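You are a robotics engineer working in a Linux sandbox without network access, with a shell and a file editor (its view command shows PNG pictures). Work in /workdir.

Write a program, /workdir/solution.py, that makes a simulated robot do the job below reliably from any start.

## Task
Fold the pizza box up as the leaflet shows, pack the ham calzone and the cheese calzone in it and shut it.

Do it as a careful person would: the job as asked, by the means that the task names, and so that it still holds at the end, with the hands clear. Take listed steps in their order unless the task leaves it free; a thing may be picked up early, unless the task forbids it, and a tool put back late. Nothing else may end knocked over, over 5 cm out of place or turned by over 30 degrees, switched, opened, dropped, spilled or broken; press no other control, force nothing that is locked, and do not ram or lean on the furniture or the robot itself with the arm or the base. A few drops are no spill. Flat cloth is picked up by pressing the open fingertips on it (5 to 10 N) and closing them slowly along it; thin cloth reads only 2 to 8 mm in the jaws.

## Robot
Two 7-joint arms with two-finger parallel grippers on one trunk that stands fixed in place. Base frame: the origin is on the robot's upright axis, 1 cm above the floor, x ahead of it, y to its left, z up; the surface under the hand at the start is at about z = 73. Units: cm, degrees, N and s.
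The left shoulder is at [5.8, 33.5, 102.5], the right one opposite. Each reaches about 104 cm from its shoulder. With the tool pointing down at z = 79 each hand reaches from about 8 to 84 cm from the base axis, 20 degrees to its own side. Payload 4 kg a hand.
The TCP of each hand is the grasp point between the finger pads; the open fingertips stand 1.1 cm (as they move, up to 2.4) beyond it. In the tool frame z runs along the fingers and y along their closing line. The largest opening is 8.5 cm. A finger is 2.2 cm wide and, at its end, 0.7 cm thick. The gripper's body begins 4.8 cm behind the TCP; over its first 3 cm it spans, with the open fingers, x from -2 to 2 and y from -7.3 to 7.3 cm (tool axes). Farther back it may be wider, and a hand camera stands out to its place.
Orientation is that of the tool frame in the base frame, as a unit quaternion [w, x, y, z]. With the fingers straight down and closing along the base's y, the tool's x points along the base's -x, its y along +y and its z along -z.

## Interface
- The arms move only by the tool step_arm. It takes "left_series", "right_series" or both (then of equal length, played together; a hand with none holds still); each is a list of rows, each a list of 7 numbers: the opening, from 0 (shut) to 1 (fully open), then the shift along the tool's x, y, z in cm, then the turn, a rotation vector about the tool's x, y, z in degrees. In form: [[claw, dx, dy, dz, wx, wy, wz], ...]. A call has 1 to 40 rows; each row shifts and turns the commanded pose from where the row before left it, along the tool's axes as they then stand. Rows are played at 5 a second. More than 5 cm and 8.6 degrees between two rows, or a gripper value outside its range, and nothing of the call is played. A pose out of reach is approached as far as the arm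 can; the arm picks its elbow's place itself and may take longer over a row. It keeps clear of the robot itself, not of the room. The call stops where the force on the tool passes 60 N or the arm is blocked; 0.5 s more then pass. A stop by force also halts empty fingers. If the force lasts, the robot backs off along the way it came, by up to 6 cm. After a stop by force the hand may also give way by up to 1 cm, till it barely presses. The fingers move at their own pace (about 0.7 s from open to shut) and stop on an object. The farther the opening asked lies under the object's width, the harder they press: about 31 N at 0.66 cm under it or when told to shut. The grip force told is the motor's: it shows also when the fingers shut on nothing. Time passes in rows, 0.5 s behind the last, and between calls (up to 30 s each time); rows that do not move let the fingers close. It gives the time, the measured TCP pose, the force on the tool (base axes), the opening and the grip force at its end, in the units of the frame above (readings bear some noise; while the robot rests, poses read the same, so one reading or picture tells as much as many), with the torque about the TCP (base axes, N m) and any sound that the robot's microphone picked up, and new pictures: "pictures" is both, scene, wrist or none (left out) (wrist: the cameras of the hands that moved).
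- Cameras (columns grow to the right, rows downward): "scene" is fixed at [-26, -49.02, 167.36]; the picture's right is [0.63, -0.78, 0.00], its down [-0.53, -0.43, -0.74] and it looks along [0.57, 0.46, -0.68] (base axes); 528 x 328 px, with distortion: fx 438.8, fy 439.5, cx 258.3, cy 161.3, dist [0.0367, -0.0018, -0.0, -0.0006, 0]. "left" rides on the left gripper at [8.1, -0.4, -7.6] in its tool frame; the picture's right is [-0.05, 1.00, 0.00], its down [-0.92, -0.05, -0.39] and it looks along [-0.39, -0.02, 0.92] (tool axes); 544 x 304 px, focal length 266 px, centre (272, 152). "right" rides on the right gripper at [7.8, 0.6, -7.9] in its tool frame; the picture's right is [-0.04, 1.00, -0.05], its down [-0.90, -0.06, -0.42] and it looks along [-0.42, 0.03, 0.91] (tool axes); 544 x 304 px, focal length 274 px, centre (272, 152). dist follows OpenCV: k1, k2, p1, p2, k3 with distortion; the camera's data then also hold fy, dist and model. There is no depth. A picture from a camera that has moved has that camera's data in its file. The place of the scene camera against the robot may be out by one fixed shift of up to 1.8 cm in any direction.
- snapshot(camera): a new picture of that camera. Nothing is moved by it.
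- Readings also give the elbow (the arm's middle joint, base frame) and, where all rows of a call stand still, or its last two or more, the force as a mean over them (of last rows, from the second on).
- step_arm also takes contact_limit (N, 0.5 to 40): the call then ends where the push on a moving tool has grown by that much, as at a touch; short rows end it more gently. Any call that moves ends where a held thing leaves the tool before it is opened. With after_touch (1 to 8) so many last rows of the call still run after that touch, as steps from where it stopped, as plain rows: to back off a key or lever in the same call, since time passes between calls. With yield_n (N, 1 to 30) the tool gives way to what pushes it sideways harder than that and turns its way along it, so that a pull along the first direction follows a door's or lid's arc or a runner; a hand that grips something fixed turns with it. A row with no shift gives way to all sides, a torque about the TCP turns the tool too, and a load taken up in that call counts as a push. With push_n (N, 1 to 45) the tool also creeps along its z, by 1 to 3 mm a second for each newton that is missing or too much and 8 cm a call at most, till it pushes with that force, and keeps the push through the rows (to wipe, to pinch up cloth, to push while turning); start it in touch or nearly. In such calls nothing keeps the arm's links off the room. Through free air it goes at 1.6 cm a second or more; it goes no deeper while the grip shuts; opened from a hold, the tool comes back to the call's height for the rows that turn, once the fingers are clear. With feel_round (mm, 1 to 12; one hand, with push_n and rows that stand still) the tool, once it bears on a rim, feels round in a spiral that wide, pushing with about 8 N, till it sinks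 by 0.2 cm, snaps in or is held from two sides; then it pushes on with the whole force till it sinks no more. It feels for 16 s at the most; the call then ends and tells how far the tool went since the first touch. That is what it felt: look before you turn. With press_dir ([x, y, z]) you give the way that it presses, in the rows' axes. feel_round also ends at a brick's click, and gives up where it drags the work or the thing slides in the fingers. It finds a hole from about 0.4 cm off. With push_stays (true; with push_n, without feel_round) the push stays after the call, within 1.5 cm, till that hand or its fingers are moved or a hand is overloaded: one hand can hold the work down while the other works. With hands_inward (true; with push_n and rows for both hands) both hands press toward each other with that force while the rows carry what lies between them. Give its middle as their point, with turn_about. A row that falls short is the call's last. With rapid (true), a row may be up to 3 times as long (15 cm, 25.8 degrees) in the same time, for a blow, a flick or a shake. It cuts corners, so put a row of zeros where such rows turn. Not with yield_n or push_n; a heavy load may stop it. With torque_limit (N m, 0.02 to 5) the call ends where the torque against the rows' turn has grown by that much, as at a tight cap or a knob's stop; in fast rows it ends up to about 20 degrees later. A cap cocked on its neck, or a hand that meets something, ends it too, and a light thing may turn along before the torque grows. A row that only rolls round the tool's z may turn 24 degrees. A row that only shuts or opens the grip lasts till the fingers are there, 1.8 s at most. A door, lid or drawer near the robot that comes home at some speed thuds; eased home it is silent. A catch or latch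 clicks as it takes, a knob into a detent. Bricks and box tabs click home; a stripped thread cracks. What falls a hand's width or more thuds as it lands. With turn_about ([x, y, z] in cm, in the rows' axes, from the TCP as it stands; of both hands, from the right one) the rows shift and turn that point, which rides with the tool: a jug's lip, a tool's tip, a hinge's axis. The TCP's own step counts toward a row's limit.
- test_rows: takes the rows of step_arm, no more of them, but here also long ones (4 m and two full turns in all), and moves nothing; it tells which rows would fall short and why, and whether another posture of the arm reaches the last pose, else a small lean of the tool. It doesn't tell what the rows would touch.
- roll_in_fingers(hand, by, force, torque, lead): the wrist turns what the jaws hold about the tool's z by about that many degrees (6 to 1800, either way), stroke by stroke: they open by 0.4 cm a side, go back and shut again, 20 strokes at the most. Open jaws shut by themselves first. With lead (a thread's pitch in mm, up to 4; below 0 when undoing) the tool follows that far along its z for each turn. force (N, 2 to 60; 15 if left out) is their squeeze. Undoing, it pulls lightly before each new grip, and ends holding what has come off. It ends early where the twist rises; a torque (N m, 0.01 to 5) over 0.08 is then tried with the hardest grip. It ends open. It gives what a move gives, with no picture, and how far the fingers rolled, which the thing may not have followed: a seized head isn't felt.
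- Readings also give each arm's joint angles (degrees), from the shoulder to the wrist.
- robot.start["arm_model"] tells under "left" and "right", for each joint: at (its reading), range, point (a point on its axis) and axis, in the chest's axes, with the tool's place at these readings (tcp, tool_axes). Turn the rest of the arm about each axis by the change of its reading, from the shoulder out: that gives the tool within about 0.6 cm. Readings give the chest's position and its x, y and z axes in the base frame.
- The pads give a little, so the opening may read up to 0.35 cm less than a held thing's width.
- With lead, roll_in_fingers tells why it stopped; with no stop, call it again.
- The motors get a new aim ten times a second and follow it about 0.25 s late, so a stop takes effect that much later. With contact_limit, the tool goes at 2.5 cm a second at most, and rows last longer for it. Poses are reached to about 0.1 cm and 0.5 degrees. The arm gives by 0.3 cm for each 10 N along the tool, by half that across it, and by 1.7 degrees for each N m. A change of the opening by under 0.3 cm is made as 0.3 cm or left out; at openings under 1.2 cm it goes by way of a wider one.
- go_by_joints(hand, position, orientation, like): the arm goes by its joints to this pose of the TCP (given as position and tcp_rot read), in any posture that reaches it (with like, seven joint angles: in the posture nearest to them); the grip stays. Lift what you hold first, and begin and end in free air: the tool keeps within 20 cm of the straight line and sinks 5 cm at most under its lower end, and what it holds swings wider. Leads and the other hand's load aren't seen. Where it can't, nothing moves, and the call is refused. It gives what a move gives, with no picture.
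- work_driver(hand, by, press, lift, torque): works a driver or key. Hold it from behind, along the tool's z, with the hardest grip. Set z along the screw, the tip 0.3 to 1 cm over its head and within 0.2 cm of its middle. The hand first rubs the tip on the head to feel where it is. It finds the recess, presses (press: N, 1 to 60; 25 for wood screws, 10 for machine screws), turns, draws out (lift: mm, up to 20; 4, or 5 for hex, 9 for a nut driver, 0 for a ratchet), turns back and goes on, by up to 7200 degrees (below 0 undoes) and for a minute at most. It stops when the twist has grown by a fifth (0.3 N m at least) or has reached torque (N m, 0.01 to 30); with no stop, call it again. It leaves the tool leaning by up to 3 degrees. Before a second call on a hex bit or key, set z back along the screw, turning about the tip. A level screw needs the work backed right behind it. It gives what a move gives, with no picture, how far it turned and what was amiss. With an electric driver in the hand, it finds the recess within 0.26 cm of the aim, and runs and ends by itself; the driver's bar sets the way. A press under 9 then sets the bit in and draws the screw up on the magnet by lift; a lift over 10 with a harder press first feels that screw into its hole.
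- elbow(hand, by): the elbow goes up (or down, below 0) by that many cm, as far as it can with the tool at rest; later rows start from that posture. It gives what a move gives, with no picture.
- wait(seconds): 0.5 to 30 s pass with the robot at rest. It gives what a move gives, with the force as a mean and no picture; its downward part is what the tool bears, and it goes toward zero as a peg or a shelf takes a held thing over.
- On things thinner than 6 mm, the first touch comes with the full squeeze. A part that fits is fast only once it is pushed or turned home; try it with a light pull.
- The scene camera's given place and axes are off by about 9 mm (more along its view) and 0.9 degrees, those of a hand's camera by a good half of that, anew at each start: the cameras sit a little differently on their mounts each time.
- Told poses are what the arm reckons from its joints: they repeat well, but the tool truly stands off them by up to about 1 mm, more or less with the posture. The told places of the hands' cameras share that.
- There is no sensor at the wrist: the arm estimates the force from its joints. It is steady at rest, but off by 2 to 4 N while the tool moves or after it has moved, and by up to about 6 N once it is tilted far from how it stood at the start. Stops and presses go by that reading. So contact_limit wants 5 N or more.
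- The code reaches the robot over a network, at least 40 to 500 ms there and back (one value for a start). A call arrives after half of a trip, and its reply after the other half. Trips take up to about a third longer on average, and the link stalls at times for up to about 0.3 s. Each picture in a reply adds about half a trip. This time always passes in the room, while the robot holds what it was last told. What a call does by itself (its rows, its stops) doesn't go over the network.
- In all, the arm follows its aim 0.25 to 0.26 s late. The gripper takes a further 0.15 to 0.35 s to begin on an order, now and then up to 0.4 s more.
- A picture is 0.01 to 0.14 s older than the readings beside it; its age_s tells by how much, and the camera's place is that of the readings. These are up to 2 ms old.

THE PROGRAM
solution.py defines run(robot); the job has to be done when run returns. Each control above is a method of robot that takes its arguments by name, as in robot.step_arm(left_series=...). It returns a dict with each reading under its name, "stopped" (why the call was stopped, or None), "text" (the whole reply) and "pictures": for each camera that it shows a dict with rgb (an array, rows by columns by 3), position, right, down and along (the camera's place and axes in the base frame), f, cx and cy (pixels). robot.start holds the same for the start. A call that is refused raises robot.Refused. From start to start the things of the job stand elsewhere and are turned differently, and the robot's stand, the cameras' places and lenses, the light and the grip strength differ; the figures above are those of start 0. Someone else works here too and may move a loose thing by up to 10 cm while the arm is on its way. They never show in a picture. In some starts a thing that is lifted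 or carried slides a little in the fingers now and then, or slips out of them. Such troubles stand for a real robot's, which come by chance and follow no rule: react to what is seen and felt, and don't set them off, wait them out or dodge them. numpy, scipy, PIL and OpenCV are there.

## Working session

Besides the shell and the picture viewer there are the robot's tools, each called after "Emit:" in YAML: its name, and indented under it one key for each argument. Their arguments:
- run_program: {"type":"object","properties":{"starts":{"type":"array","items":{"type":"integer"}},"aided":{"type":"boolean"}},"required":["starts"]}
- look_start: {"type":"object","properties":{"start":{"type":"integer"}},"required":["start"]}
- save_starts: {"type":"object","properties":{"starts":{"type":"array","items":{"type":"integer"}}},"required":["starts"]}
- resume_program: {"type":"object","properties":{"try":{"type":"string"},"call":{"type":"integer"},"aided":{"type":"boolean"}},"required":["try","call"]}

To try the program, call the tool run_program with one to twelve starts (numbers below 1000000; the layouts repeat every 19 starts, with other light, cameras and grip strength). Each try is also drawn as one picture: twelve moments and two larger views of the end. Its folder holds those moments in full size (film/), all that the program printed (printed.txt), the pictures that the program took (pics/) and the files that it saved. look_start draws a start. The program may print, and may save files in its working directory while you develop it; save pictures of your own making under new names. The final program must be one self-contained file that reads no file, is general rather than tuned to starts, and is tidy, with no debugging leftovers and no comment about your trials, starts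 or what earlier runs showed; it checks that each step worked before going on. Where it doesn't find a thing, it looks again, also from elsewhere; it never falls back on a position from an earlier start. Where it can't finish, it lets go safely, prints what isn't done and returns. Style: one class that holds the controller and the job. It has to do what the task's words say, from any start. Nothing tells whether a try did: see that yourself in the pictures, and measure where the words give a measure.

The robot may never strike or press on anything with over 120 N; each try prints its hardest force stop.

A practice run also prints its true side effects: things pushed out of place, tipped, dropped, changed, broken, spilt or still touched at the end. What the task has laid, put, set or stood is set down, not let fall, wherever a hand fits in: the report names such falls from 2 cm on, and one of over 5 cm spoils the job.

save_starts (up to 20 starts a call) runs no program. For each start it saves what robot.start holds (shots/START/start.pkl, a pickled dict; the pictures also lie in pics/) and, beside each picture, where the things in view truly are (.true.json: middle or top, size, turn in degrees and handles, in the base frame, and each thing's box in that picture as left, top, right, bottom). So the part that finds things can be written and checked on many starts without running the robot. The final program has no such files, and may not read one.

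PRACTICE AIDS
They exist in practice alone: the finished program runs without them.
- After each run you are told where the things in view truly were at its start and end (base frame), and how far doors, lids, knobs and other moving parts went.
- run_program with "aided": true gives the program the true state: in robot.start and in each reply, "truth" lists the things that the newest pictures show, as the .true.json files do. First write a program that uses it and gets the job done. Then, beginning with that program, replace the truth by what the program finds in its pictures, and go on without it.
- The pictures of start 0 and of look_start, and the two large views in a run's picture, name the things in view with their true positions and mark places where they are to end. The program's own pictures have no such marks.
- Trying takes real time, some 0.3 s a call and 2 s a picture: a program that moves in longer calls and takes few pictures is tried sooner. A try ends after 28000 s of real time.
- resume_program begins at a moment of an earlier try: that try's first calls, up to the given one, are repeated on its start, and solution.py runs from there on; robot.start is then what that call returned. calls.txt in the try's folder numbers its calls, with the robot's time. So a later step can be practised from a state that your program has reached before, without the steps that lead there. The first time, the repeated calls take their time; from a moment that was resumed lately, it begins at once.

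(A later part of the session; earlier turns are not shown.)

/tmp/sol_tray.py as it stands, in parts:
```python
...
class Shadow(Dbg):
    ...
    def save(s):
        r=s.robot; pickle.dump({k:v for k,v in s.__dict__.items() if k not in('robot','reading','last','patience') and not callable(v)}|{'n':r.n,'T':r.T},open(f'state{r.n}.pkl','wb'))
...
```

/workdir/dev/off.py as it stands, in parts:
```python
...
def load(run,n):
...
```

Emit:
run_program:
  starts: [337,325,327,334,340,324,338,330,323,326]

```text
start 337: the program ran to its end; ended at 1662 s after 511 calls; force stops 0; side effects: none; picture: runs/106_start337/film.png
truly, at the start (base frame, cm): pizza box middle [52.1, 37.0, 74.9], turned -87.0 degrees; ham calzone middle [56.0, 7.6, 77.0], turned 169.0 degrees; pizza box inside top [52.3, 37.0, 75.0], turned -87.0 degrees; cheese calzone middle [59.8, 17.0, 77.0], turned 32.0 degrees; pizza box left side middle [51.7, 46.8, 74.9], turned to 0.0 degrees (shut 90.0, open 0.0); pizza box left front ear middle [41.6, 46.4, 74.9], turned to -0.0 degrees (shut 90.0, open 0.0); pizza box front wall middle [42.3, 36.6, 74.9], turned to -0.0 degrees (shut 90.0, open 0.0); pizza box wall top middle [39.8, 36.5, 74.9], turned to -0.0 degrees (shut 90.0, open 0.0); pizza box inner wall middle [37.3, 36.4, 74.9], turned to -0.0 degrees (shut 90.0, open 0.0); pizza box left back ear middle [61.4, 47.2, 74.9], turned to 0.0 degrees (shut 90.0, open 0.0); pizza box back wall middle [61.9, 37.5, 74.9], turned to -0.0 degrees (shut 90.0, open 0.0); pizza box right front ear middle [42.5, 26.8, 74.9], turned to -0.0 degrees (shut 90.0, open 0.0); pizza box right side middle [52.5, 27.2, 74.9], turned to 0.0 degrees (shut 90.0, open 0.0); pizza box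 right back ear middle [62.3, 27.7, 74.9], turned to 0.0 degrees (shut 90.0, open 0.0); pizza box left lid wing middle [71.1, 46.7, 74.9], turned to 0.0 degrees (shut 90.0, open 0.0); pizza box lid middle [71.2, 37.9, 74.9], turned to -0.0 degrees (shut 90.0, open 0.0)
truly, at the end (base frame, cm): pizza box middle [52.9, 42.2, 74.9], turned 174.0 degrees; pizza box inside top [52.9, 42.0, 75.0], turned 174.0 degrees; pizza box wall top middle [53.6, 49.5, 79.2], turned to 86.8 degrees (shut 90.0, open 0.0); pizza box lid middle [52.8, 41.5, 79.3], turned to 92.2 degrees (shut 90.0, open 0.0); pizza box lid flap middle [53.5, 48.7, 77.7], turned to 87.1 degrees (shut 90.0, open 0.0); pizza box inner wall middle [53.6, 49.1, 77.1], turned to 92.3 degrees (shut 90.0, open 0.0); pizza box right lid wing middle [45.7, 42.5, 77.6], turned to 89.6 degrees (shut 90.0, open 0.0); pizza box front wall middle [53.7, 49.8, 77.0], turned to 89.3 degrees (shut 90.0, open 0.0); pizza box right side middle [45.3, 43.0, 77.0], turned to 90.2 degrees (shut 90.0, open 0.0); pizza box left lid wing middle [59.9, 41.1, 77.6], turned to 94.6 degrees (shut 90.0, open 0.0); pizza box left side middle [60.5, 41.4, 77.0], turned to 89.8 degrees (shut 90.0, open 0.0); pizza box back wall middle [52.1, 34.5, 77.0], turned to 87.0 degrees (shut 90.0, open 0.0); baking board middle [56.7, 12.9, 75.3], turned 156.0 degrees
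truly, parts that move: pizza box left side turns from 90 (shut) to 0 (open) degrees: 0 at the start, 0 to 145.8 on the way, 89.8 at the end; pizza box left front ear turns from 90 (shut) to 0 (open) degrees: -0 at the start, -29.3 to 154.9 on the way, 89.5 at the end; pizza box front wall turns from 90 (shut) to 0 (open) degrees: -0 at the start, -0 to 90.6 on the way, 89.3 at the end; pizza box wall top turns from 90 (shut) to 0 (open) degrees: -0 at the start, -0.1 to 97.8 on the way, 86.8 at the end; pizza box inner wall turns from 90 (shut) to 0 (open) degrees: -0 at the start, -3.3 to 110.5 on the way, 92.3 at the end; pizza box left back ear turns from 90 (shut) to 0 (open) degrees: 0 at the start, -29.3 to 151.3 on the way, 89.3 at the end; pizza box back wall turns from 90 (shut) to 0 (open) degrees: -0 at the start, -0.3 to 90.6 on the way, 87 at the end; pizza box right front ear turns from 90 (shut) to 0 (open) degrees: -0 at the start, -74.2 to 150.9 on the way, 89.5 at the end

start 325: the program ran to its end; ended at 1137 s after 437 calls; force stops 0; side effects: none; picture: runs/106_start325/film.png
truly, at the start (base frame, cm): pizza box middle [58.3, 17.5, 74.7], turned -109.0 degrees; ham calzone middle [48.3, -8.0, 76.8], turned -142.0 degrees; pizza box inside top [58.4, 17.5, 74.8], turned -109.0 degrees; cheese calzone middle [58.7, -5.4, 76.8], turned -125.0 degrees; baking board middle [54.5, -6.0, 75.0], turned 84.0 degrees; pizza box front wall middle [49.0, 20.7, 74.7], turned to -0.0 degrees (shut 90.0, open 0.0); pizza box wall top middle [46.6, 21.5, 74.7], turned to -0.0 degrees (shut 90.0, open 0.0); pizza box inner wall middle [44.3, 22.3, 74.7], turned to -0.0 degrees (shut 90.0, open 0.0); pizza box right side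 middle [55.1, 8.3, 74.7], turned to 0.0 degrees (shut 90.0, open 0.0); pizza box right back ear middle [64.3, 5.1, 74.7], turned to 0.0 degrees (shut 90.0, open 0.0); pizza box left front ear middle [52.0, 30.1, 74.7], turned to -0.0 degrees (shut 90.0, open 0.0); pizza box right front ear middle [45.6, 11.5, 74.7], turned to -0.0 degrees (shut 90.0, open 0.0); pizza box left side middle [61.5, 26.8, 74.7], turned to 0.0 degrees (shut 90.0, open 0.0); pizza box right lid wing middle [73.8, 2.9, 74.7], turned to 0.0 degrees (shut 90.0, open 0.0); pizza box back wall middle [67.6, 14.4, 74.7], turned to -0.0 degrees (shut 90.0, open 0.0); pizza box left back ear middle [70.7, 23.6, 74.7], turned to 0.0 degrees (shut 90.0, open 0.0)
truly, at the end (base frame, cm): pizza box inside top [59.9, 20.3, 74.8], turned 143.0 degrees; baking board middle [54.5, -6.0, 75.0], turned 84.0 degrees; pizza box back wall middle [55.3, 14.2, 76.8], turned to 87.0 degrees (shut 90.0, open 0.0); pizza box left lid wing middle [65.4, 15.8, 77.5], turned to 93.4 degrees (shut 90.0, open 0.0); pizza box lid middle [59.5, 19.8, 79.1], turned to 92.2 degrees (shut 90.0, open 0.0); pizza box left side middle [66.1, 15.9, 76.8], turned to 90.2 degrees (shut 90.0, open 0.0); pizza box wall top middle [64.4, 26.3, 79.0], turned to 94.0 degrees (shut 90.0, open 0.0); pizza box lid flap middle [63.9, 25.7, 77.5], turned to 87.0 degrees (shut 90.0, open 0.0); pizza box right lid wing middle [53.9, 24.4, 77.5], turned to 88.6 degrees (shut 90.0, open 0.0); pizza box inner wall middle [64.1, 26.0, 76.8], turned to 85.0 degrees (shut 90.0, open 0.0); pizza box front wall middle [64.6, 26.6, 76.8], turned to 89.3 degrees (shut 90.0, open 0.0); pizza box right side middle [53.8, 25.0, 76.8], turned to 89.9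 degrees (shut 90.0, open 0.0)
truly, parts that move: pizza box front wall turns from 90 (shut) to 0 (open) degrees: -0 at the start, -0 to 90.6 on the way, 89.3 at the end; pizza box wall top turns from 90 (shut) to 0 (open) degrees: -0 at the start, -0 to 98 on the way, 94 at the end; pizza box inner wall turns from 90 (shut) to 0 (open) degrees: -0 at the start, -1.3 to 110.6 on the way, 85 at the end; pizza box right side turns from 90 (shut) to 0 (open) degrees: 0 at the start, 0 to 159.9 on the way, 89.9 at the end; pizza box right back ear turns from 90 (shut) to 0 (open) degrees: 0 at the start, -75.6 to 153.8 on the way, 89.3 at the end; pizza box left front ear turns from 90 (shut) to 0 (open) degrees: -0 at the start, -78.7 to 145 on the way, 89.5 at the end; pizza box right front ear turns from 90 (shut) to 0 (open) degrees: -0 at the start, -74.4 to 159 on the way, 89.5 at the end; pizza box left side turns from 90 (shut) to 0 (open) degrees: 0 at the start, 0 to 160.8 on the way, 90.2 at the end

start 327: the program ran to its end; ended at 1475 s after 494 calls; force stops 0; side effects: none; picture: runs/106_start327/film.png
truly, at the start (base frame, cm): pizza box middle [68.7, 12.4, 74.7], turned 25.0 degrees; ham calzone middle [62.6, -11.3, 76.9], turned 115.0 degrees; pizza box inside top [68.7, 12.6, 74.9], turned 25.0 degrees; cheese calzone middle [70.9, -16.0, 76.9], turned 75.0 degrees; pizza box left back ear middle [55.7, 17.2, 74.7], turned to 0.0 degrees (shut 90.0, open 0.0); pizza box left lid wing middle [52.6, 26.3, 74.7], turned to 0.0 degrees (shut 90.0, open 0.0); pizza box left side middle [59.8, 8.3, 74.7], turned to 0.0 degrees (shut 90.0, open 0.0); pizza box lid middle [60.7, 29.8, 74.7], turned to -0.0 degrees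 (shut 90.0, open 0.0); pizza box back wall middle [64.6, 21.3, 74.7], turned to -0.0 degrees (shut 90.0, open 0.0); pizza box lid flap middle [57.0, 37.8, 74.7], turned to 0.0 degrees (shut 90.0, open 0.0); pizza box left front ear middle [64.0, -0.8, 74.7], turned to -0.0 degrees (shut 90.0, open 0.0)
truly, at the end (base frame, cm): pizza box inside top [66.4, 12.7, 74.9], turned 145.0 degrees; baking board middle [67.6, -14.4, 75.1], turned 79.0 degrees; pizza box left back ear middle [66.6, 3.8, 76.9], turned to 89.3 degrees (shut 90.0, open 0.0); pizza box back wall middle [62.1, 6.4, 76.9], turned to 86.9 degrees (shut 90.0, open 0.0); pizza box left lid wing middle [72.2, 8.4, 77.6], turned to 90.2 degrees (shut 90.0, open 0.0); pizza box wall top middle [70.7, 18.9, 79.0], turned to 92.1 degrees (shut 90.0, open 0.0); pizza box lid middle [66.1, 12.2, 79.2], turned to 91.8 degrees (shut 90.0, open 0.0); pizza box left side middle [72.8, 8.5, 76.9], turned to 90.0 degrees (shut 90.0, open 0.0); pizza box lid flap middle [70.2, 18.2, 77.6], turned to 87.3 degrees (shut 90.0, open 0.0); pizza box inner wall middle [70.4, 18.6, 76.9], turned to 87.0 degrees (shut 90.0, open 0.0); pizza box front wall middle [70.8, 19.1, 76.9], turned to 89.3 degrees (shut 90.0, open 0.0); pizza box right lid wing middle [60.3, 16.6, 77.6], turned to 89.2 degrees (shut 90.0, open 0.0); pizza box right side middle [60.2, 17.2, 76.9], turned to 89.7 degrees (shut 90.0, open 0.0)
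truly, parts that move: pizza box left back ear turns from 90 (shut) to 0 (open) degrees: 0 at the start, -77.8 to 158.9 on the way, 89.3 at the end; pizza box left lid wing turns from 90 (shut) to 0 (open) degrees: 0 at the start, 0 to 162.6 on the way, 90.2 at the end; pizza box left side turns from 90 (shut) to 0 (open) degrees: 0 at the start, 0 to 160.6 on the way, 90 at the end; pizza box lid turns from 90 (shut) to 0 (open) degrees: -0 at the start, -7.1 to 91.8 on the way, 91.8 at the end; pizza box back wall turns from 90 (shut) to 0 (open) degrees: -0 at the start, -0.1 to 90.6 on the way, 86.9 at the end; pizza box lid flap turns from 90 (shut) to 0 (open) degrees: 0 at the start, 0 to 106.7 on the way, 87.3 at the end; pizza box left front ear turns from 90 (shut) to 0 (open) degrees: -0 at the start, -77.9 to 153.7 on the way, 89.5 at the end; pizza box front wall turns from 90 (shut) to 0 (open) degrees: -0 at the start, -0 to 90.7 on the way, 89.3 at the end

start 334: the program ran to its end; ended at 1380 s after 459 calls; force stops 0; side effects: none; picture: runs/106_start334/film.png
truly, at the start (base frame, cm): pizza box middle [55.8, 26.3, 73.3], turned -97.0 degrees; ham calzone middle [54.7, 5.8, 75.4], turned -32.0 degrees; pizza box inside top [56.0, 26.3, 73.5], turned -97.0 degrees; cheese calzone middle [62.5, 2.2, 75.4], turned -91.0 degrees; pizza box left front ear middle [47.0, 37.2, 73.3], turned to -0.0 degrees (shut 90.0, open 0.0); pizza box left side middle [57.0, 36.1, 73.3], turned to 0.0 degrees (shut 90.0, open 0.0); pizza box front wall middle [46.1, 27.5, 73.3], turned to -0.0 degrees (shut 90.0, open 0.0); pizza box wall top middle [43.6, 27.8, 73.3], turned to -0.0 degrees (shut 90.0, open 0.0); baking board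 middle [57.7, 4.9, 73.7], turned 88.0 degrees; pizza box inner wall middle [41.2, 28.1, 73.3], turned to -0.0 degrees (shut 90.0, open 0.0); pizza box left back ear middle [66.7, 34.9, 73.3], turned to 0.0 degrees (shut 90.0, open 0.0); pizza box back wall middle [65.6, 25.2, 73.3], turned to -0.0 degrees (shut 90.0, open 0.0); pizza box right front ear middle [44.7, 17.8, 73.3], turned to -0.0 degrees (shut 90.0, open 0.0); pizza box right side middle [54.7, 16.6, 73.3], turned to 0.0 degrees (shut 90.0, open 0.0); pizza box right back ear middle [64.4, 15.4, 73.3], turned to 0.0 degrees (shut 90.0, open 0.0); pizza box left lid wing middle [76.2, 32.8, 73.3], turned to 0.0 degrees (shut 90.0, open 0.0)
truly, at the end (base frame, cm): pizza box inside top [58.4, 27.6, 73.5], turned 96.0 degrees; pizza box lid middle [57.9, 27.5, 77.7], turned to 92.5 degrees (shut 90.0, open 0.0); pizza box wall top middle [65.9, 28.4, 77.6], turned to 88.8 degrees (shut 90.0, open 0.0); pizza box left lid wing middle [59.0, 20.5, 76.1], turned to 93.4 degrees (shut 90.0, open 0.0); pizza box left side middle [59.4, 20.0, 75.5], turned to 89.1 degrees (shut 90.0, open 0.0); pizza box lid flap middle [65.1, 28.3, 76.1], turned to 86.8 degrees (shut 90.0, open 0.0); pizza box inner wall middle [65.5, 28.4, 75.5], turned to 90.2 degrees (shut 90.0, open 0.0); pizza box back wall middle [50.9, 26.8, 75.5], turned to 87.0 degrees (shut 90.0, open 0.0); pizza box front wall middle [66.2, 28.5, 75.5], turned to 89.3 degrees (shut 90.0, open 0.0); pizza box right lid wing middle [57.4, 34.8, 76.1], turned to 88.9 degrees (shut 90.0, open 0.0); pizza box right side middle [57.8, 35.2, 75.5], turned to 89.9 degrees (shut 90.0, open 0.0); baking board middle [57.7, 4.9, 73.7], turned 88.0 degrees
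truly, parts that move: pizza box left front ear turns from 90 (shut) to 0 (open) degrees: -0 at the start, -78.7 to 147.9 on the way, 89.5 at the end; pizza box left side turns from 90 (shut) to 0 (open) degrees: 0 at the start, 0 to 160.8 on the way, 89.1 at the end; pizza box front wall turns from 90 (shut) to 0 (open) degrees: -0 at the start, -0 to 90.6 on the way, 89.3 at the end; pizza box wall top turns from 90 (shut) to 0 (open) degrees: -0 at the start, -1 to 97.5 on the way, 88.8 at the end; pizza box inner wall turns from 90 (shut) to 0 (open) degrees: -0 at the start, -1.7 to 101.8 on the way, 90.2 at the end; pizza box left back ear turns from 90 (shut) to 0 (open) degrees: 0 at the start, -78.7 to 145 on the way, 89.3 at the end; pizza box back wall turns from 90 (shut) to 0 (open) degrees: -0 at the start, -0.1 to 90.6 on the way, 87 at the end; pizza box right front ear turns from 90 (shut) to 0 (open) degrees: -0 at the start, -77 to 159 on the way, 89.5 at the end

start 340: the program ran to its end; ended at 1216 s after 436 calls; force stops 0; side effects: none; picture: runs/106_start340/film.png
truly, at the start (base frame, cm): pizza box middle [60.1, 19.5, 74.5], turned -79.0 degrees; ham calzone middle [63.5, -3.5, 76.6], turned 115.0 degrees; pizza box inside top [60.3, 19.6, 74.7], turned -79.0 degrees; cheese calzone middle [74.2, -4.0, 76.6], turned -37.0 degrees; baking board middle [68.7, -4.8, 74.9], turned -86.0 degrees; pizza box left front ear middle [48.5, 27.3, 74.5], turned to -0.0 degrees (shut 90.0, open 0.0); pizza box right front ear middle [52.1, 8.0, 74.5], turned to -0.0 degrees (shut 90.0, open 0.0); pizza box front wall middle [50.5, 17.7, 74.5], turned to -0.0 degrees (shut 90.0, open 0.0); pizza box wall top middle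 [48.0, 17.2, 74.5], turned to -0.0 degrees (shut 90.0, open 0.0); pizza box inner wall middle [45.6, 16.8, 74.5], turned to -0.0 degrees (shut 90.0, open 0.0); pizza box left side middle [58.3, 29.2, 74.5], turned to 0.0 degrees (shut 90.0, open 0.0); pizza box right side middle [62.0, 9.9, 74.5], turned to 0.0 degrees (shut 90.0, open 0.0); pizza box left back ear middle [67.9, 31.0, 74.5], turned to 0.0 degrees (shut 90.0, open 0.0); pizza box back wall middle [69.8, 21.4, 74.5], turned to -0.0 degrees (shut 90.0, open 0.0); pizza box right back ear middle [71.6, 11.7, 74.5], turned to 0.0 degrees (shut 90.0, open 0.0); pizza box left lid wing middle [77.6, 31.8, 74.5], turned to 0.0 degrees (shut 90.0, open 0.0)
truly, at the end (base frame, cm): pizza box inside top [62.4, 21.4, 74.7], turned 150.0 degrees; pizza box back wall middle [58.6, 14.8, 76.7], turned to 87.0 degrees (shut 90.0, open 0.0); baking board middle [68.7, -4.8, 74.9], turned -86.0 degrees; pizza box lid middle [62.1, 21.0, 79.0], turned to 92.1 degrees (shut 90.0, open 0.0); pizza box wall top middle [66.1, 28.0, 78.8], turned to 92.3 degrees (shut 90.0, open 0.0); pizza box right lid wing middle [56.0, 24.8, 77.3], turned to 89.3 degrees (shut 90.0, open 0.0); pizza box lid flap middle [65.7, 27.2, 77.4], turned to 87.1 degrees (shut 90.0, open 0.0); pizza box right side middle [55.8, 25.4, 76.7], turned to 89.7 degrees (shut 90.0, open 0.0); pizza box inner wall middle [65.9, 27.6, 76.7], turned to 86.7 degrees (shut 90.0, open 0.0); pizza box left lid wing middle [68.5, 17.7, 77.3], turned to 92.4 degrees (shut 90.0, open 0.0); pizza box front wall middle [66.3, 28.3, 76.7], turned to 89.3 degrees (shut 90.0, open 0.0); pizza box left side middle [69.1, 17.8, 76.7], turned to 89.5 degrees (shut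 90.0, open 0.0)
truly, parts that move: pizza box left front ear turns from 90 (shut) to 0 (open) degrees: -0 at the start, -78.9 to 148 on the way, 89.5 at the end; pizza box right front ear turns from 90 (shut) to 0 (open) degrees: -0 at the start, -75.8 to 157.5 on the way, 89.5 at the end; pizza box front wall turns from 90 (shut) to 0 (open) degrees: -0 at the start, -0 to 90.6 on the way, 89.3 at the end; pizza box wall top turns from 90 (shut) to 0 (open) degrees: -0 at the start, -0.3 to 97.6 on the way, 92.3 at the end; pizza box inner wall turns from 90 (shut) to 0 (open) degrees: -0 at the start, -2.1 to 110.6 on the way, 86.7 at the end; pizza box left side turns from 90 (shut) to 0 (open) degrees: 0 at the start, 0 to 161 on the way, 89.5 at the end; pizza box right side turns from 90 (shut) to 0 (open) degrees: 0 at the start, 0 to 160 on the way, 89.7 at the end; pizza box left back ear turns from 90 (shut) to 0 (open) degrees: 0 at the start, -78.9 to 152.6 on the way, 89.3 at the end

start 324: the program ran to its end; ended at 1210 s after 455 calls; force stops 0; side effects: none; picture: runs/106_start324/film.png
truly, at the start (base frame, cm): pizza box middle [63.3, 31.0, 73.4], turned -72.0 degrees; ham calzone middle [56.0, 1.9, 75.5], turned -35.0 degrees; pizza box inside top [63.4, 31.1, 73.5], turned -72.0 degrees; cheese calzone middle [64.3, 7.3, 75.5], turned 64.0 degrees; pizza box left front ear middle [50.7, 37.3, 73.4], turned to -0.0 degrees (shut 90.0, open 0.0); pizza box left side middle [60.3, 40.4, 73.4], turned to 0.0 degrees (shut 90.0, open 0.0); pizza box wall top middle [51.5, 27.3, 73.4], turned to 0.0 degrees (shut 90.0, open 0.0); pizza box inner wall middle [49.2, 26.6, 73.4], turned to 0.0 degrees (shut 90.0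, open 0.0); pizza box front wall middle [53.9, 28.0, 73.4], turned to -0.0 degrees (shut 90.0, open 0.0); pizza box left back ear middle [69.6, 43.3, 73.4], turned to 0.0 degrees (shut 90.0, open 0.0); pizza box right front ear middle [56.7, 18.6, 73.4], turned to -0.0 degrees (shut 90.0, open 0.0); pizza box back wall middle [72.6, 34.0, 73.4], turned to -0.0 degrees (shut 90.0, open 0.0); pizza box right side middle [66.2, 21.6, 73.4], turned to 0.0 degrees (shut 90.0, open 0.0)
truly, at the end (base frame, cm): pizza box inside top [61.5, 23.9, 73.5], turned 101.0 degrees; pizza box lid middle [61.0, 23.8, 77.8], turned to 92.0 degrees (shut 90.0, open 0.0); pizza box wall top middle [68.9, 25.4, 77.7], turned to 89.5 degrees (shut 90.0, open 0.0); pizza box left lid wing middle [62.7, 16.9, 76.2], turned to 93.1 degrees (shut 90.0, open 0.0); pizza box lid flap middle [68.1, 25.2, 76.2], turned to 87.2 degrees (shut 90.0, open 0.0); pizza box left side middle [63.2, 16.4, 75.6], turned to 90.1 degrees (shut 90.0, open 0.0); pizza box back wall middle [54.1, 22.4, 75.6], turned to 87.0 degrees (shut 90.0, open 0.0); pizza box right lid wing middle [59.9, 31.0, 76.2], turned to 88.9 degrees (shut 90.0, open 0.0); pizza box inner wall middle [68.5, 25.3, 75.6], turned to 89.5 degrees (shut 90.0, open 0.0); pizza box front wall middle [69.2, 25.4, 75.6], turned to 89.3 degrees (shut 90.0, open 0.0); pizza box right side middle [60.2, 31.5, 75.6], turned to 89.8 degrees (shut 90.0, open 0.0); baking board middle [61.3, 4.3, 73.8], turned -79.0 degrees
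truly, parts that move: pizza box left front ear turns from 90 (shut) to 0 (open) degrees: -0 at the start, -78.9 to 151.2 on the way, 89.5 at the end; pizza box left side turns from 90 (shut) to 0 (open) degrees: 0 at the start, 0 to 161 on the way, 90.1 at the end; pizza box wall top turns from 90 (shut) to 0 (open) degrees: 0 at the start, -0.1 to 98.1 on the way, 89.5 at the end; pizza box inner wall turns from 90 (shut) to 0 (open) degrees: 0 at the start, -0.2 to 109.5 on the way, 89.5 at the end; pizza box front wall turns from 90 (shut) to 0 (open) degrees: -0 at the start, -0 to 90.8 on the way, 89.3 at the end; pizza box left back ear turns from 90 (shut) to 0 (open) degrees: 0 at the start, -78.9 to 155.8 on the way, 89.3 at the end; pizza box right front ear turns from 90 (shut) to 0 (open) degrees: -0 at the start, -69.9 to 152.4 on the way, 89.5 at the end; pizza box back wall turns from 90 (shut) to 0 (open) degrees: -0 at the start, -0.1 to 90.6 on the way, 87 at the end

start 338: the program ran to its end; ended at 1401 s after 446 calls; force stops 0; side effects: none; picture: runs/106_start338/film.png
truly, at the start (base frame, cm): pizza box middle [61.4, 24.6, 73.4], turned -48.0 degrees; ham calzone middle [75.0, 2.5, 75.5], turned 154.0 degrees; pizza box inside top [61.5, 24.7, 73.5], turned -48.0 degrees; cheese calzone middle [82.5, 7.9, 75.5], turned -48.0 degrees; pizza box left front ear middle [47.4, 25.3, 73.4], turned to -0.0 degrees (shut 90.0, open 0.0); pizza box left side middle [54.9, 32.0, 73.4], turned to 0.0 degrees (shut 90.0, open 0.0); pizza box front wall middle [54.0, 18.1, 73.4], turned to -0.0 degrees (shut 90.0, open 0.0); pizza box wall top middle [52.2, 16.4, 73.4], turned to -0.0 degrees (shut 90.0, open 0.0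); pizza box left back ear middle [62.2, 38.4, 73.4], turned to 0.0 degrees (shut 90.0, open 0.0); pizza box inner wall middle [50.3, 14.8, 73.4], turned to -0.0 degrees (shut 90.0, open 0.0); pizza box right front ear middle [60.4, 10.6, 73.4], turned to -0.0 degrees (shut 90.0, open 0.0); pizza box back wall middle [68.7, 31.1, 73.4], turned to -0.0 degrees (shut 90.0, open 0.0); pizza box right side middle [67.9, 17.3, 73.4], turned to 0.0 degrees (shut 90.0, open 0.0); pizza box left lid wing middle [70.0, 44.1, 73.4], turned to 0.0 degrees (shut 90.0, open 0.0); baking board middle [79.5, 4.7, 73.7], turned 96.0 degrees; pizza box right back ear middle [75.2, 23.8, 73.4], turned to 0.0 degrees (shut 90.0, open 0.0)
truly, at the end (base frame, cm): pizza box inside top [63.5, 23.3, 73.5], turned 112.0 degrees; pizza box lid middle [63.0, 23.1, 77.8], turned to 92.0 degrees (shut 90.0, open 0.0); pizza box wall top middle [70.5, 26.1, 77.7], turned to 91.4 degrees (shut 90.0, open 0.0); pizza box left lid wing middle [66.0, 16.6, 76.2], turned to 93.0 degrees (shut 90.0, open 0.0); pizza box left side middle [66.6, 16.3, 75.6], turned to 90.1 degrees (shut 90.0, open 0.0); pizza box lid flap middle [69.7, 25.8, 76.2], turned to 87.2 degrees (shut 90.0, open 0.0); pizza box inner wall middle [70.1, 26.0, 75.6], turned to 87.7 degrees (shut 90.0, open 0.0); pizza box back wall middle [56.5, 20.4, 75.6], turned to 87.0 degrees (shut 90.0, open 0.0); pizza box front wall middle [70.8, 26.3, 75.6], turned to 89.3 degrees (shut 90.0, open 0.0); pizza box right lid wing middle [60.5, 29.8, 76.2], turned to 89.8 degrees (shut 90.0, open 0.0); pizza box right side middle [60.7, 30.4, 75.6], turned to 89.8 degrees (shut 90.0, open 0.0); baking board middle [79.5, 4.7, 73.7],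 turned 96.0 degrees
truly, parts that move: pizza box left front ear turns from 90 (shut) to 0 (open) degrees: -0 at the start, -44 to 154.9 on the way, 89.5 at the end; pizza box left side turns from 90 (shut) to 0 (open) degrees: 0 at the start, 0 to 151 on the way, 90.1 at the end; pizza box front wall turns from 90 (shut) to 0 (open) degrees: -0 at the start, -0 to 90.6 on the way, 89.3 at the end; pizza box wall top turns from 90 (shut) to 0 (open) degrees: -0 at the start, -0.3 to 97.9 on the way, 91.4 at the end; pizza box left back ear turns from 90 (shut) to 0 (open) degrees: 0 at the start, -43.9 to 156.4 on the way, 89.3 at the end; pizza box inner wall turns from 90 (shut) to 0 (open) degrees: -0 at the start, -3 to 110.2 on the way, 87.7 at the end; pizza box right front ear turns from 90 (shut) to 0 (open) degrees: -0 at the start, -73.8 to 156.8 on the way, 89.5 at the end; pizza box back wall turns from 90 (shut) to 0 (open) degrees: -0 at the start, -0.3 to 90.6 on the way, 87 at the end

start 330: the program ran to its end; ended at 1185 s after 417 calls; force stops 0; side effects: none; picture: runs/106_start330/film.png
truly, at the start (base frame, cm): pizza box middle [39.6, 21.5, 73.2], turned 8.0 degrees; ham calzone middle [32.0, -9.4, 75.3], turned 131.0 degrees; pizza box inside top [39.5, 21.7, 73.4], turned 8.0 degrees; cheese calzone middle [38.2, -5.9, 75.3], turned -63.0 degrees; pizza box right back ear middle [47.9, 32.5, 73.2], turned to 0.0 degrees (shut 90.0, open 0.0); pizza box right lid wing middle [45.7, 41.9, 73.2], turned to 0.0 degrees (shut 90.0, open 0.0); pizza box lid middle [36.9, 40.4, 73.2], turned to 0.0 degrees (shut 90.0, open 0.0); pizza box back wall middle [38.2, 31.2, 73.2], turned to -0.0 degrees (shut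 90.0, open 0.0); pizza box right side middle [49.3, 22.8, 73.2], turned to 0.0 degrees (shut 90.0, open 0.0); baking board middle [35.6, -6.9, 73.5], turned -93.0 degrees; pizza box lid flap middle [35.7, 49.2, 73.2], turned to 0.0 degrees (shut 90.0, open 0.0); box leaflet middle [74.4, 22.2, 86.3], turned -96.0 degrees; pizza box left lid wing middle [28.2, 39.5, 73.2], turned to 0.0 degrees (shut 90.0, open 0.0); pizza box left back ear middle [28.5, 29.8, 73.2], turned to 0.0 degrees (shut 90.0, open 0.0); pizza box inner wall middle [41.6, 6.9, 73.2], turned to 0.0 degrees (shut 90.0, open 0.0); pizza box wall top middle [41.3, 9.3, 73.2], turned to 0.0 degrees (shut 90.0, open 0.0)
truly, at the end (base frame, cm): pizza box inside top [45.3, 16.1, 73.4], turned 46.0 degrees; pizza box lid middle [44.9, 16.5, 77.6], turned to 92.6 degrees (shut 90.0, open 0.0); pizza box wall top middle [50.7, 10.9, 77.5], turned to 94.2 degrees (shut 90.0, open 0.0); pizza box lid flap middle [50.1, 11.4, 75.9], turned to 86.7 degrees (shut 90.0, open 0.0); pizza box left lid wing middle [40.1, 11.2, 75.9], turned to 89.6 degrees (shut 90.0, open 0.0); pizza box inner wall middle [50.4, 11.1, 75.4], turned to 84.8 degrees (shut 90.0, open 0.0); pizza box front wall middle [50.9, 10.6, 75.4], turned to 89.3 degrees (shut 90.0, open 0.0); pizza box left side middle [40.1, 10.5, 75.4], turned to 89.7 degrees (shut 90.0, open 0.0); pizza box right lid wing middle [50.1, 21.4, 75.9], turned to 93.4 degrees (shut 90.0, open 0.0); pizza box right side middle [50.8, 21.5, 75.4], turned to 90.0 degrees (shut 90.0, open 0.0); pizza box back wall middle [39.9, 21.5, 75.4], turned to 87.0 degrees (shut 90.0, open 0.0); baking board middle [35.6, -6.9, 73.5], turned -93.0 degrees; box leaflet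 middle [74.4, 22.2, 86.3], turned -96.0 degrees
truly, parts that move: pizza box right back ear turns from 90 (shut) to 0 (open) degrees: 0 at the start, -78.8 to 153.7 on the way, 89.3 at the end; pizza box right lid wing turns from 90 (shut) to 0 (open) degrees: 0 at the start, 0 to 169.2 on the way, 93.4 at the end; pizza box lid turns from 90 (shut) to 0 (open) degrees: 0 at the start, -0.5 to 92.6 on the way, 92.6 at the end; pizza box back wall turns from 90 (shut) to 0 (open) degrees: -0 at the start, -0.1 to 90.6 on the way, 87 at the end; pizza box right side turns from 90 (shut) to 0 (open) degrees: 0 at the start, 0 to 160.9 on the way, 90 at the end; pizza box lid flap turns from 90 (shut) to 0 (open) degrees: 0 at the start, 0 to 104.2 on the way, 86.7 at the end; pizza box left lid wing turns from 90 (shut) to 0 (open) degrees: 0 at the start, 0 to 172 on the way, 89.6 at the end; pizza box left back ear turns from 90 (shut) to 0 (open) degrees: 0 at the start, -78 to 155 on the way, 89.3 at the end

start 323: the program ran to its end; ended at 1314 s after 488 calls; force stops 0; side effects: none; picture: runs/106_start323/film.png
truly, at the start (base frame, cm): pizza box middle [42.9, 13.3, 73.2], turned -129.0 degrees; ham calzone middle [43.5, -13.1, 75.2], turned 135.0 degrees; pizza box inside top [43.0, 13.2, 73.3], turned -129.0 degrees; cheese calzone middle [32.9, -13.6, 75.2], turned 67.0 degrees; casserole lid middle [74.5, -41.7, 106.0], turned -94.0 degrees; pizza box left side middle [49.1, 20.9, 73.2], turned to 0.0 degrees (shut 90.0, open 0.0); pizza box left front ear middle [41.3, 27.3, 73.2], turned to -0.0 degrees (shut 90.0, open 0.0); casserole middle [74.5, -41.7, 98.5], turned -94.0 degrees; pizza box left back ear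 middle [56.6, 14.7, 73.2], turned to 0.0 degrees (shut 90.0, open 0.0); pizza box front wall middle [35.2, 19.5, 73.2], turned to -0.0 degrees (shut 90.0, open 0.0); baking board middle [38.5, -12.9, 73.5], turned -96.0 degrees; pizza box wall top middle [33.3, 21.1, 73.2], turned to 0.0 degrees (shut 90.0, open 0.0); pizza box inner wall middle [31.4, 22.7, 73.2], turned to 0.0 degrees (shut 90.0, open 0.0); pizza box right lid wing middle [52.3, -5.8, 73.2], turned to 0.0 degrees (shut 90.0, open 0.0); pizza box back wall middle [50.5, 7.1, 73.2], turned to -0.0 degrees (shut 90.0, open 0.0); pizza box right side middle [36.7, 5.7, 73.2], turned to 0.0 degrees (shut 90.0, open 0.0)
truly, at the end (base frame, cm): pizza box middle [43.2, 8.4, 73.2], turned -19.0 degrees; pizza box inside top [43.3, 8.6, 73.3], turned -19.0 degrees; pizza box wall top middle [40.9, 1.5, 77.5], turned to 92.6 degrees (shut 90.0, open 0.0); pizza box left side middle [36.0, 10.9, 75.3], turned to 90.0 degrees (shut 90.0, open 0.0); pizza box left lid wing middle [36.5, 11.1, 76.0], turned to 89.4 degrees (shut 90.0, open 0.0); pizza box front wall middle [40.8, 1.2, 75.3], turned to 89.3 degrees (shut 90.0, open 0.0); pizza box lid flap middle [41.1, 2.3, 76.0], turned to 87.2 degrees (shut 90.0, open 0.0); pizza box inner wall middle [41.0, 1.8, 75.3], turned to 86.5 degrees (shut 90.0, open 0.0); pizza box lid middle [43.4, 9.1, 77.6], turned to 92.0 degrees (shut 90.0, open 0.0); baking board middle [38.5, -12.9, 73.5], turned -96.0 degrees; pizza box back wall middle [45.7, 15.8, 75.3], turned to 87.0 degrees (shut 90.0, open 0.0); pizza box right side middle [50.5, 6.0, 75.3], turned to 90.3 degrees (shut 90.0, open 0.0); box leaflet middle [83.1, 4.0, 86.3], turned -99.0 degrees
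truly, parts that move: pizza box left side turns from 90 (shut) to 0 (open) degrees: 0 at the start, 0 to 161.2 on the way, 90 at the end; pizza box left front ear turns from 90 (shut) to 0 (open) degrees: -0 at the start, -78.9 to 153.2 on the way, 89.5 at the end; pizza box left back ear turns from 90 (shut) to 0 (open) degrees: 0 at the start, -78.9 to 155.5 on the way, 89.3 at the end; pizza box front wall turns from 90 (shut) to 0 (open) degrees: -0 at the start, -0 to 90.7 on the way, 89.3 at the end; pizza box wall top turns from 90 (shut) to 0 (open) degrees: 0 at the start, -0.1 to 98.3 on the way, 92.6 at the end; pizza box inner wall turns from 90 (shut) to 0 (open) degrees: 0 at the start, 0 to 110 on the way, 86.5 at the end; pizza box right lid wing turns from 90 (shut) to 0 (open) degrees: 0 at the start, 0 to 171.6 on the way, 94.5 at the end; pizza box back wall turns from 90 (shut) to 0 (open) degrees: -0 at the start, -0.1 to 90.6 on the way, 87 at the end

start 326: the program ran to its end; ended at 1315 s after 458 calls; force stops 0; side effects: none; picture: runs/106_start326/film.png
truly, at the start (base frame, cm): pizza box middle [55.8, 29.1, 73.8], turned -25.0 degrees; ham calzone middle [76.3, 6.2, 75.9], turned -60.0 degrees; pizza box inside top [55.8, 29.2, 74.0], turned -25.0 degrees; cheese calzone middle [83.7, 8.6, 75.9], turned -70.0 degrees; pizza box left back ear middle [50.9, 42.0, 73.8], turned to 0.0 degrees (shut 90.0, open 0.0); pizza box inner wall middle [49.6, 15.6, 73.8], turned to 0.0 degrees (shut 90.0, open 0.0); pizza box left side middle [46.8, 33.2, 73.8], turned to 0.0 degrees (shut 90.0, open 0.0); pizza box back wall middle [59.9, 38.0, 73.8], turned to -0.0 degrees (shut 90.0, open 0.0); pizza box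 wall top middle [50.6, 17.9, 73.8], turned to 0.0 degrees (shut 90.0, open 0.0); pizza box left lid wing middle [55.8, 50.4, 73.8], turned to 0.0 degrees (shut 90.0, open 0.0); pizza box lid middle [63.7, 46.5, 73.8], turned to 0.0 degrees (shut 90.0, open 0.0); pizza box right front ear middle [60.5, 15.9, 73.8], turned to -0.0 degrees (shut 90.0, open 0.0); pizza box front wall middle [51.7, 20.1, 73.8], turned to -0.0 degrees (shut 90.0, open 0.0); pizza box left front ear middle [42.7, 24.0, 73.8], turned to -0.0 degrees (shut 90.0, open 0.0); pizza box right back ear middle [68.7, 33.9, 73.8], turned to 0.0 degrees (shut 90.0, open 0.0); pizza box right side middle [64.7, 25.0, 73.8], turned to 0.0 degrees (shut 90.0, open 0.0)
truly, at the end (base frame, cm): pizza box inside top [57.5, 17.5, 74.0], turned 154.0 degrees; pizza box wall top middle [60.8, 24.3, 78.2], turned to 89.6 degrees (shut 90.0, open 0.0); pizza box lid middle [57.3, 17.0, 78.2], turned to 92.6 degrees (shut 90.0, open 0.0); pizza box right lid wing middle [50.9, 20.5, 76.6], turned to 89.9 degrees (shut 90.0, open 0.0); pizza box lid flap middle [60.4, 23.6, 76.5], turned to 86.7 degrees (shut 90.0, open 0.0); pizza box right side middle [50.7, 21.1, 76.0], turned to 89.9 degrees (shut 90.0, open 0.0); pizza box inner wall middle [60.6, 24.0, 76.0], turned to 89.5 degrees (shut 90.0, open 0.0); pizza box front wall middle [61.0, 24.6, 76.0], turned to 89.3 degrees (shut 90.0, open 0.0); pizza box back wall middle [54.2, 10.7, 76.0], turned to 87.0 degrees (shut 90.0, open 0.0); pizza box left lid wing middle [63.8, 14.2, 76.6], turned to 91.8 degrees (shut 90.0, open 0.0); pizza box left side middle [64.5, 14.3, 76.0], turned to 89.1 degrees (shut 90.0, open 0.0); baking board middle [81.5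, 7.6, 74.2], turned -70.0 degrees
truly, parts that move: pizza box left back ear turns from 90 (shut) to 0 (open) degrees: 0 at the start, -69.7 to 157.3 on the way, 89.3 at the end; pizza box inner wall turns from 90 (shut) to 0 (open) degrees: 0 at the start, -1.1 to 101.7 on the way, 89.5 at the end; pizza box left side turns from 90 (shut) to 0 (open) degrees: 0 at the start, 0 to 158.2 on the way, 89.1 at the end; pizza box back wall turns from 90 (shut) to 0 (open) degrees: -0 at the start, -0.2 to 90.6 on the way, 87 at the end; pizza box wall top turns from 90 (shut) to 0 (open) degrees: 0 at the start, -1.5 to 98.2 on the way, 89.6 at the end; pizza box left lid wing turns from 90 (shut) to 0 (open) degrees: 0 at the start, 0 to 166.4 on the way, 91.8 at the end; pizza box lid turns from 90 (shut) to 0 (open) degrees: 0 at the start, -12.8 to 92.6 on the way, 92.6 at the end; pizza box right front ear turns from 90 (shut) to 0 (open) degrees: -0 at the start, -74 to 154 on the way, 89.5 at the end
```

```bash
cd /workdir; wc -c runs/106_*/printed.txt | tr '\n' ' '; echo; for d in runs/105_*; do echo $d $(ls $d | tr '\n' ' ') $(ls $d/pics 2>/dev/null | wc -l) $(cat $d/printed.txt 2>/dev/null | head -c 200); done; cat > dev/packed.py <<'E'
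"""For each try: the last high picture with food in the open box, and the end."""
import sys,glob,json
import numpy as np, cv2
from PIL import Image, ImageDraw
D=sorted(glob.glob(f'/workdir/runs/{sys.argv[1]}_*')); W=Image.new('RGB',(400*4,224*((len(D)+1)//2)))
for i,d in enumerate(D):
    P=sorted(glob.glob(d+'/pics/*t.png'),key=lambda p:int(p.split('/')[-1].split('_')[0]))
    P=[p for p in P if json.load(open(p[:-4]+'.json'))['position'][2]>103]
    for k,p in enumerate((P[-3],P[-1])):
        im=Image.open(p).convert('RGB').resize((400,224)); ImageDraw.Draw(im).text((4,4),d[-3:],fill=(255,255,0)); W.paste(im,(400*(2*(i%2)+k),224*(i//2)))
W.save('/workdir/v/a.png')
E
dev/py packed.py 106
```

```text
0 runs/106_start323/printed.txt 0 runs/106_start324/printed.txt 0 runs/106_start325/printed.txt 0 runs/106_start326/printed.txt 0 runs/106_start327/printed.txt 0 runs/106_start330/printed.txt 0 runs/106_start334/printed.txt 0 runs/106_start337/printed.txt 0 runs/106_start338/printed.txt 0 runs/106_start340/printed.txt 0 total 
runs/105_start304 pics printed.txt solution.py 86
runs/105_start305 pics printed.txt solution.py 86
runs/105_start306 pics printed.txt solution.py 84
runs/105_start307 pics printed.txt solution.py 86
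runs/105_start308 pics printed.txt solution.py 96
runs/105_start311 pics printed.txt solution.py 88
runs/105_start315 pics printed.txt solution.py 94
runs/105_start318 pics printed.txt solution.py 104
runs/105_start319 pics printed.txt solution.py 92
runs/105_start321 pics printed.txt solution.py 90
```

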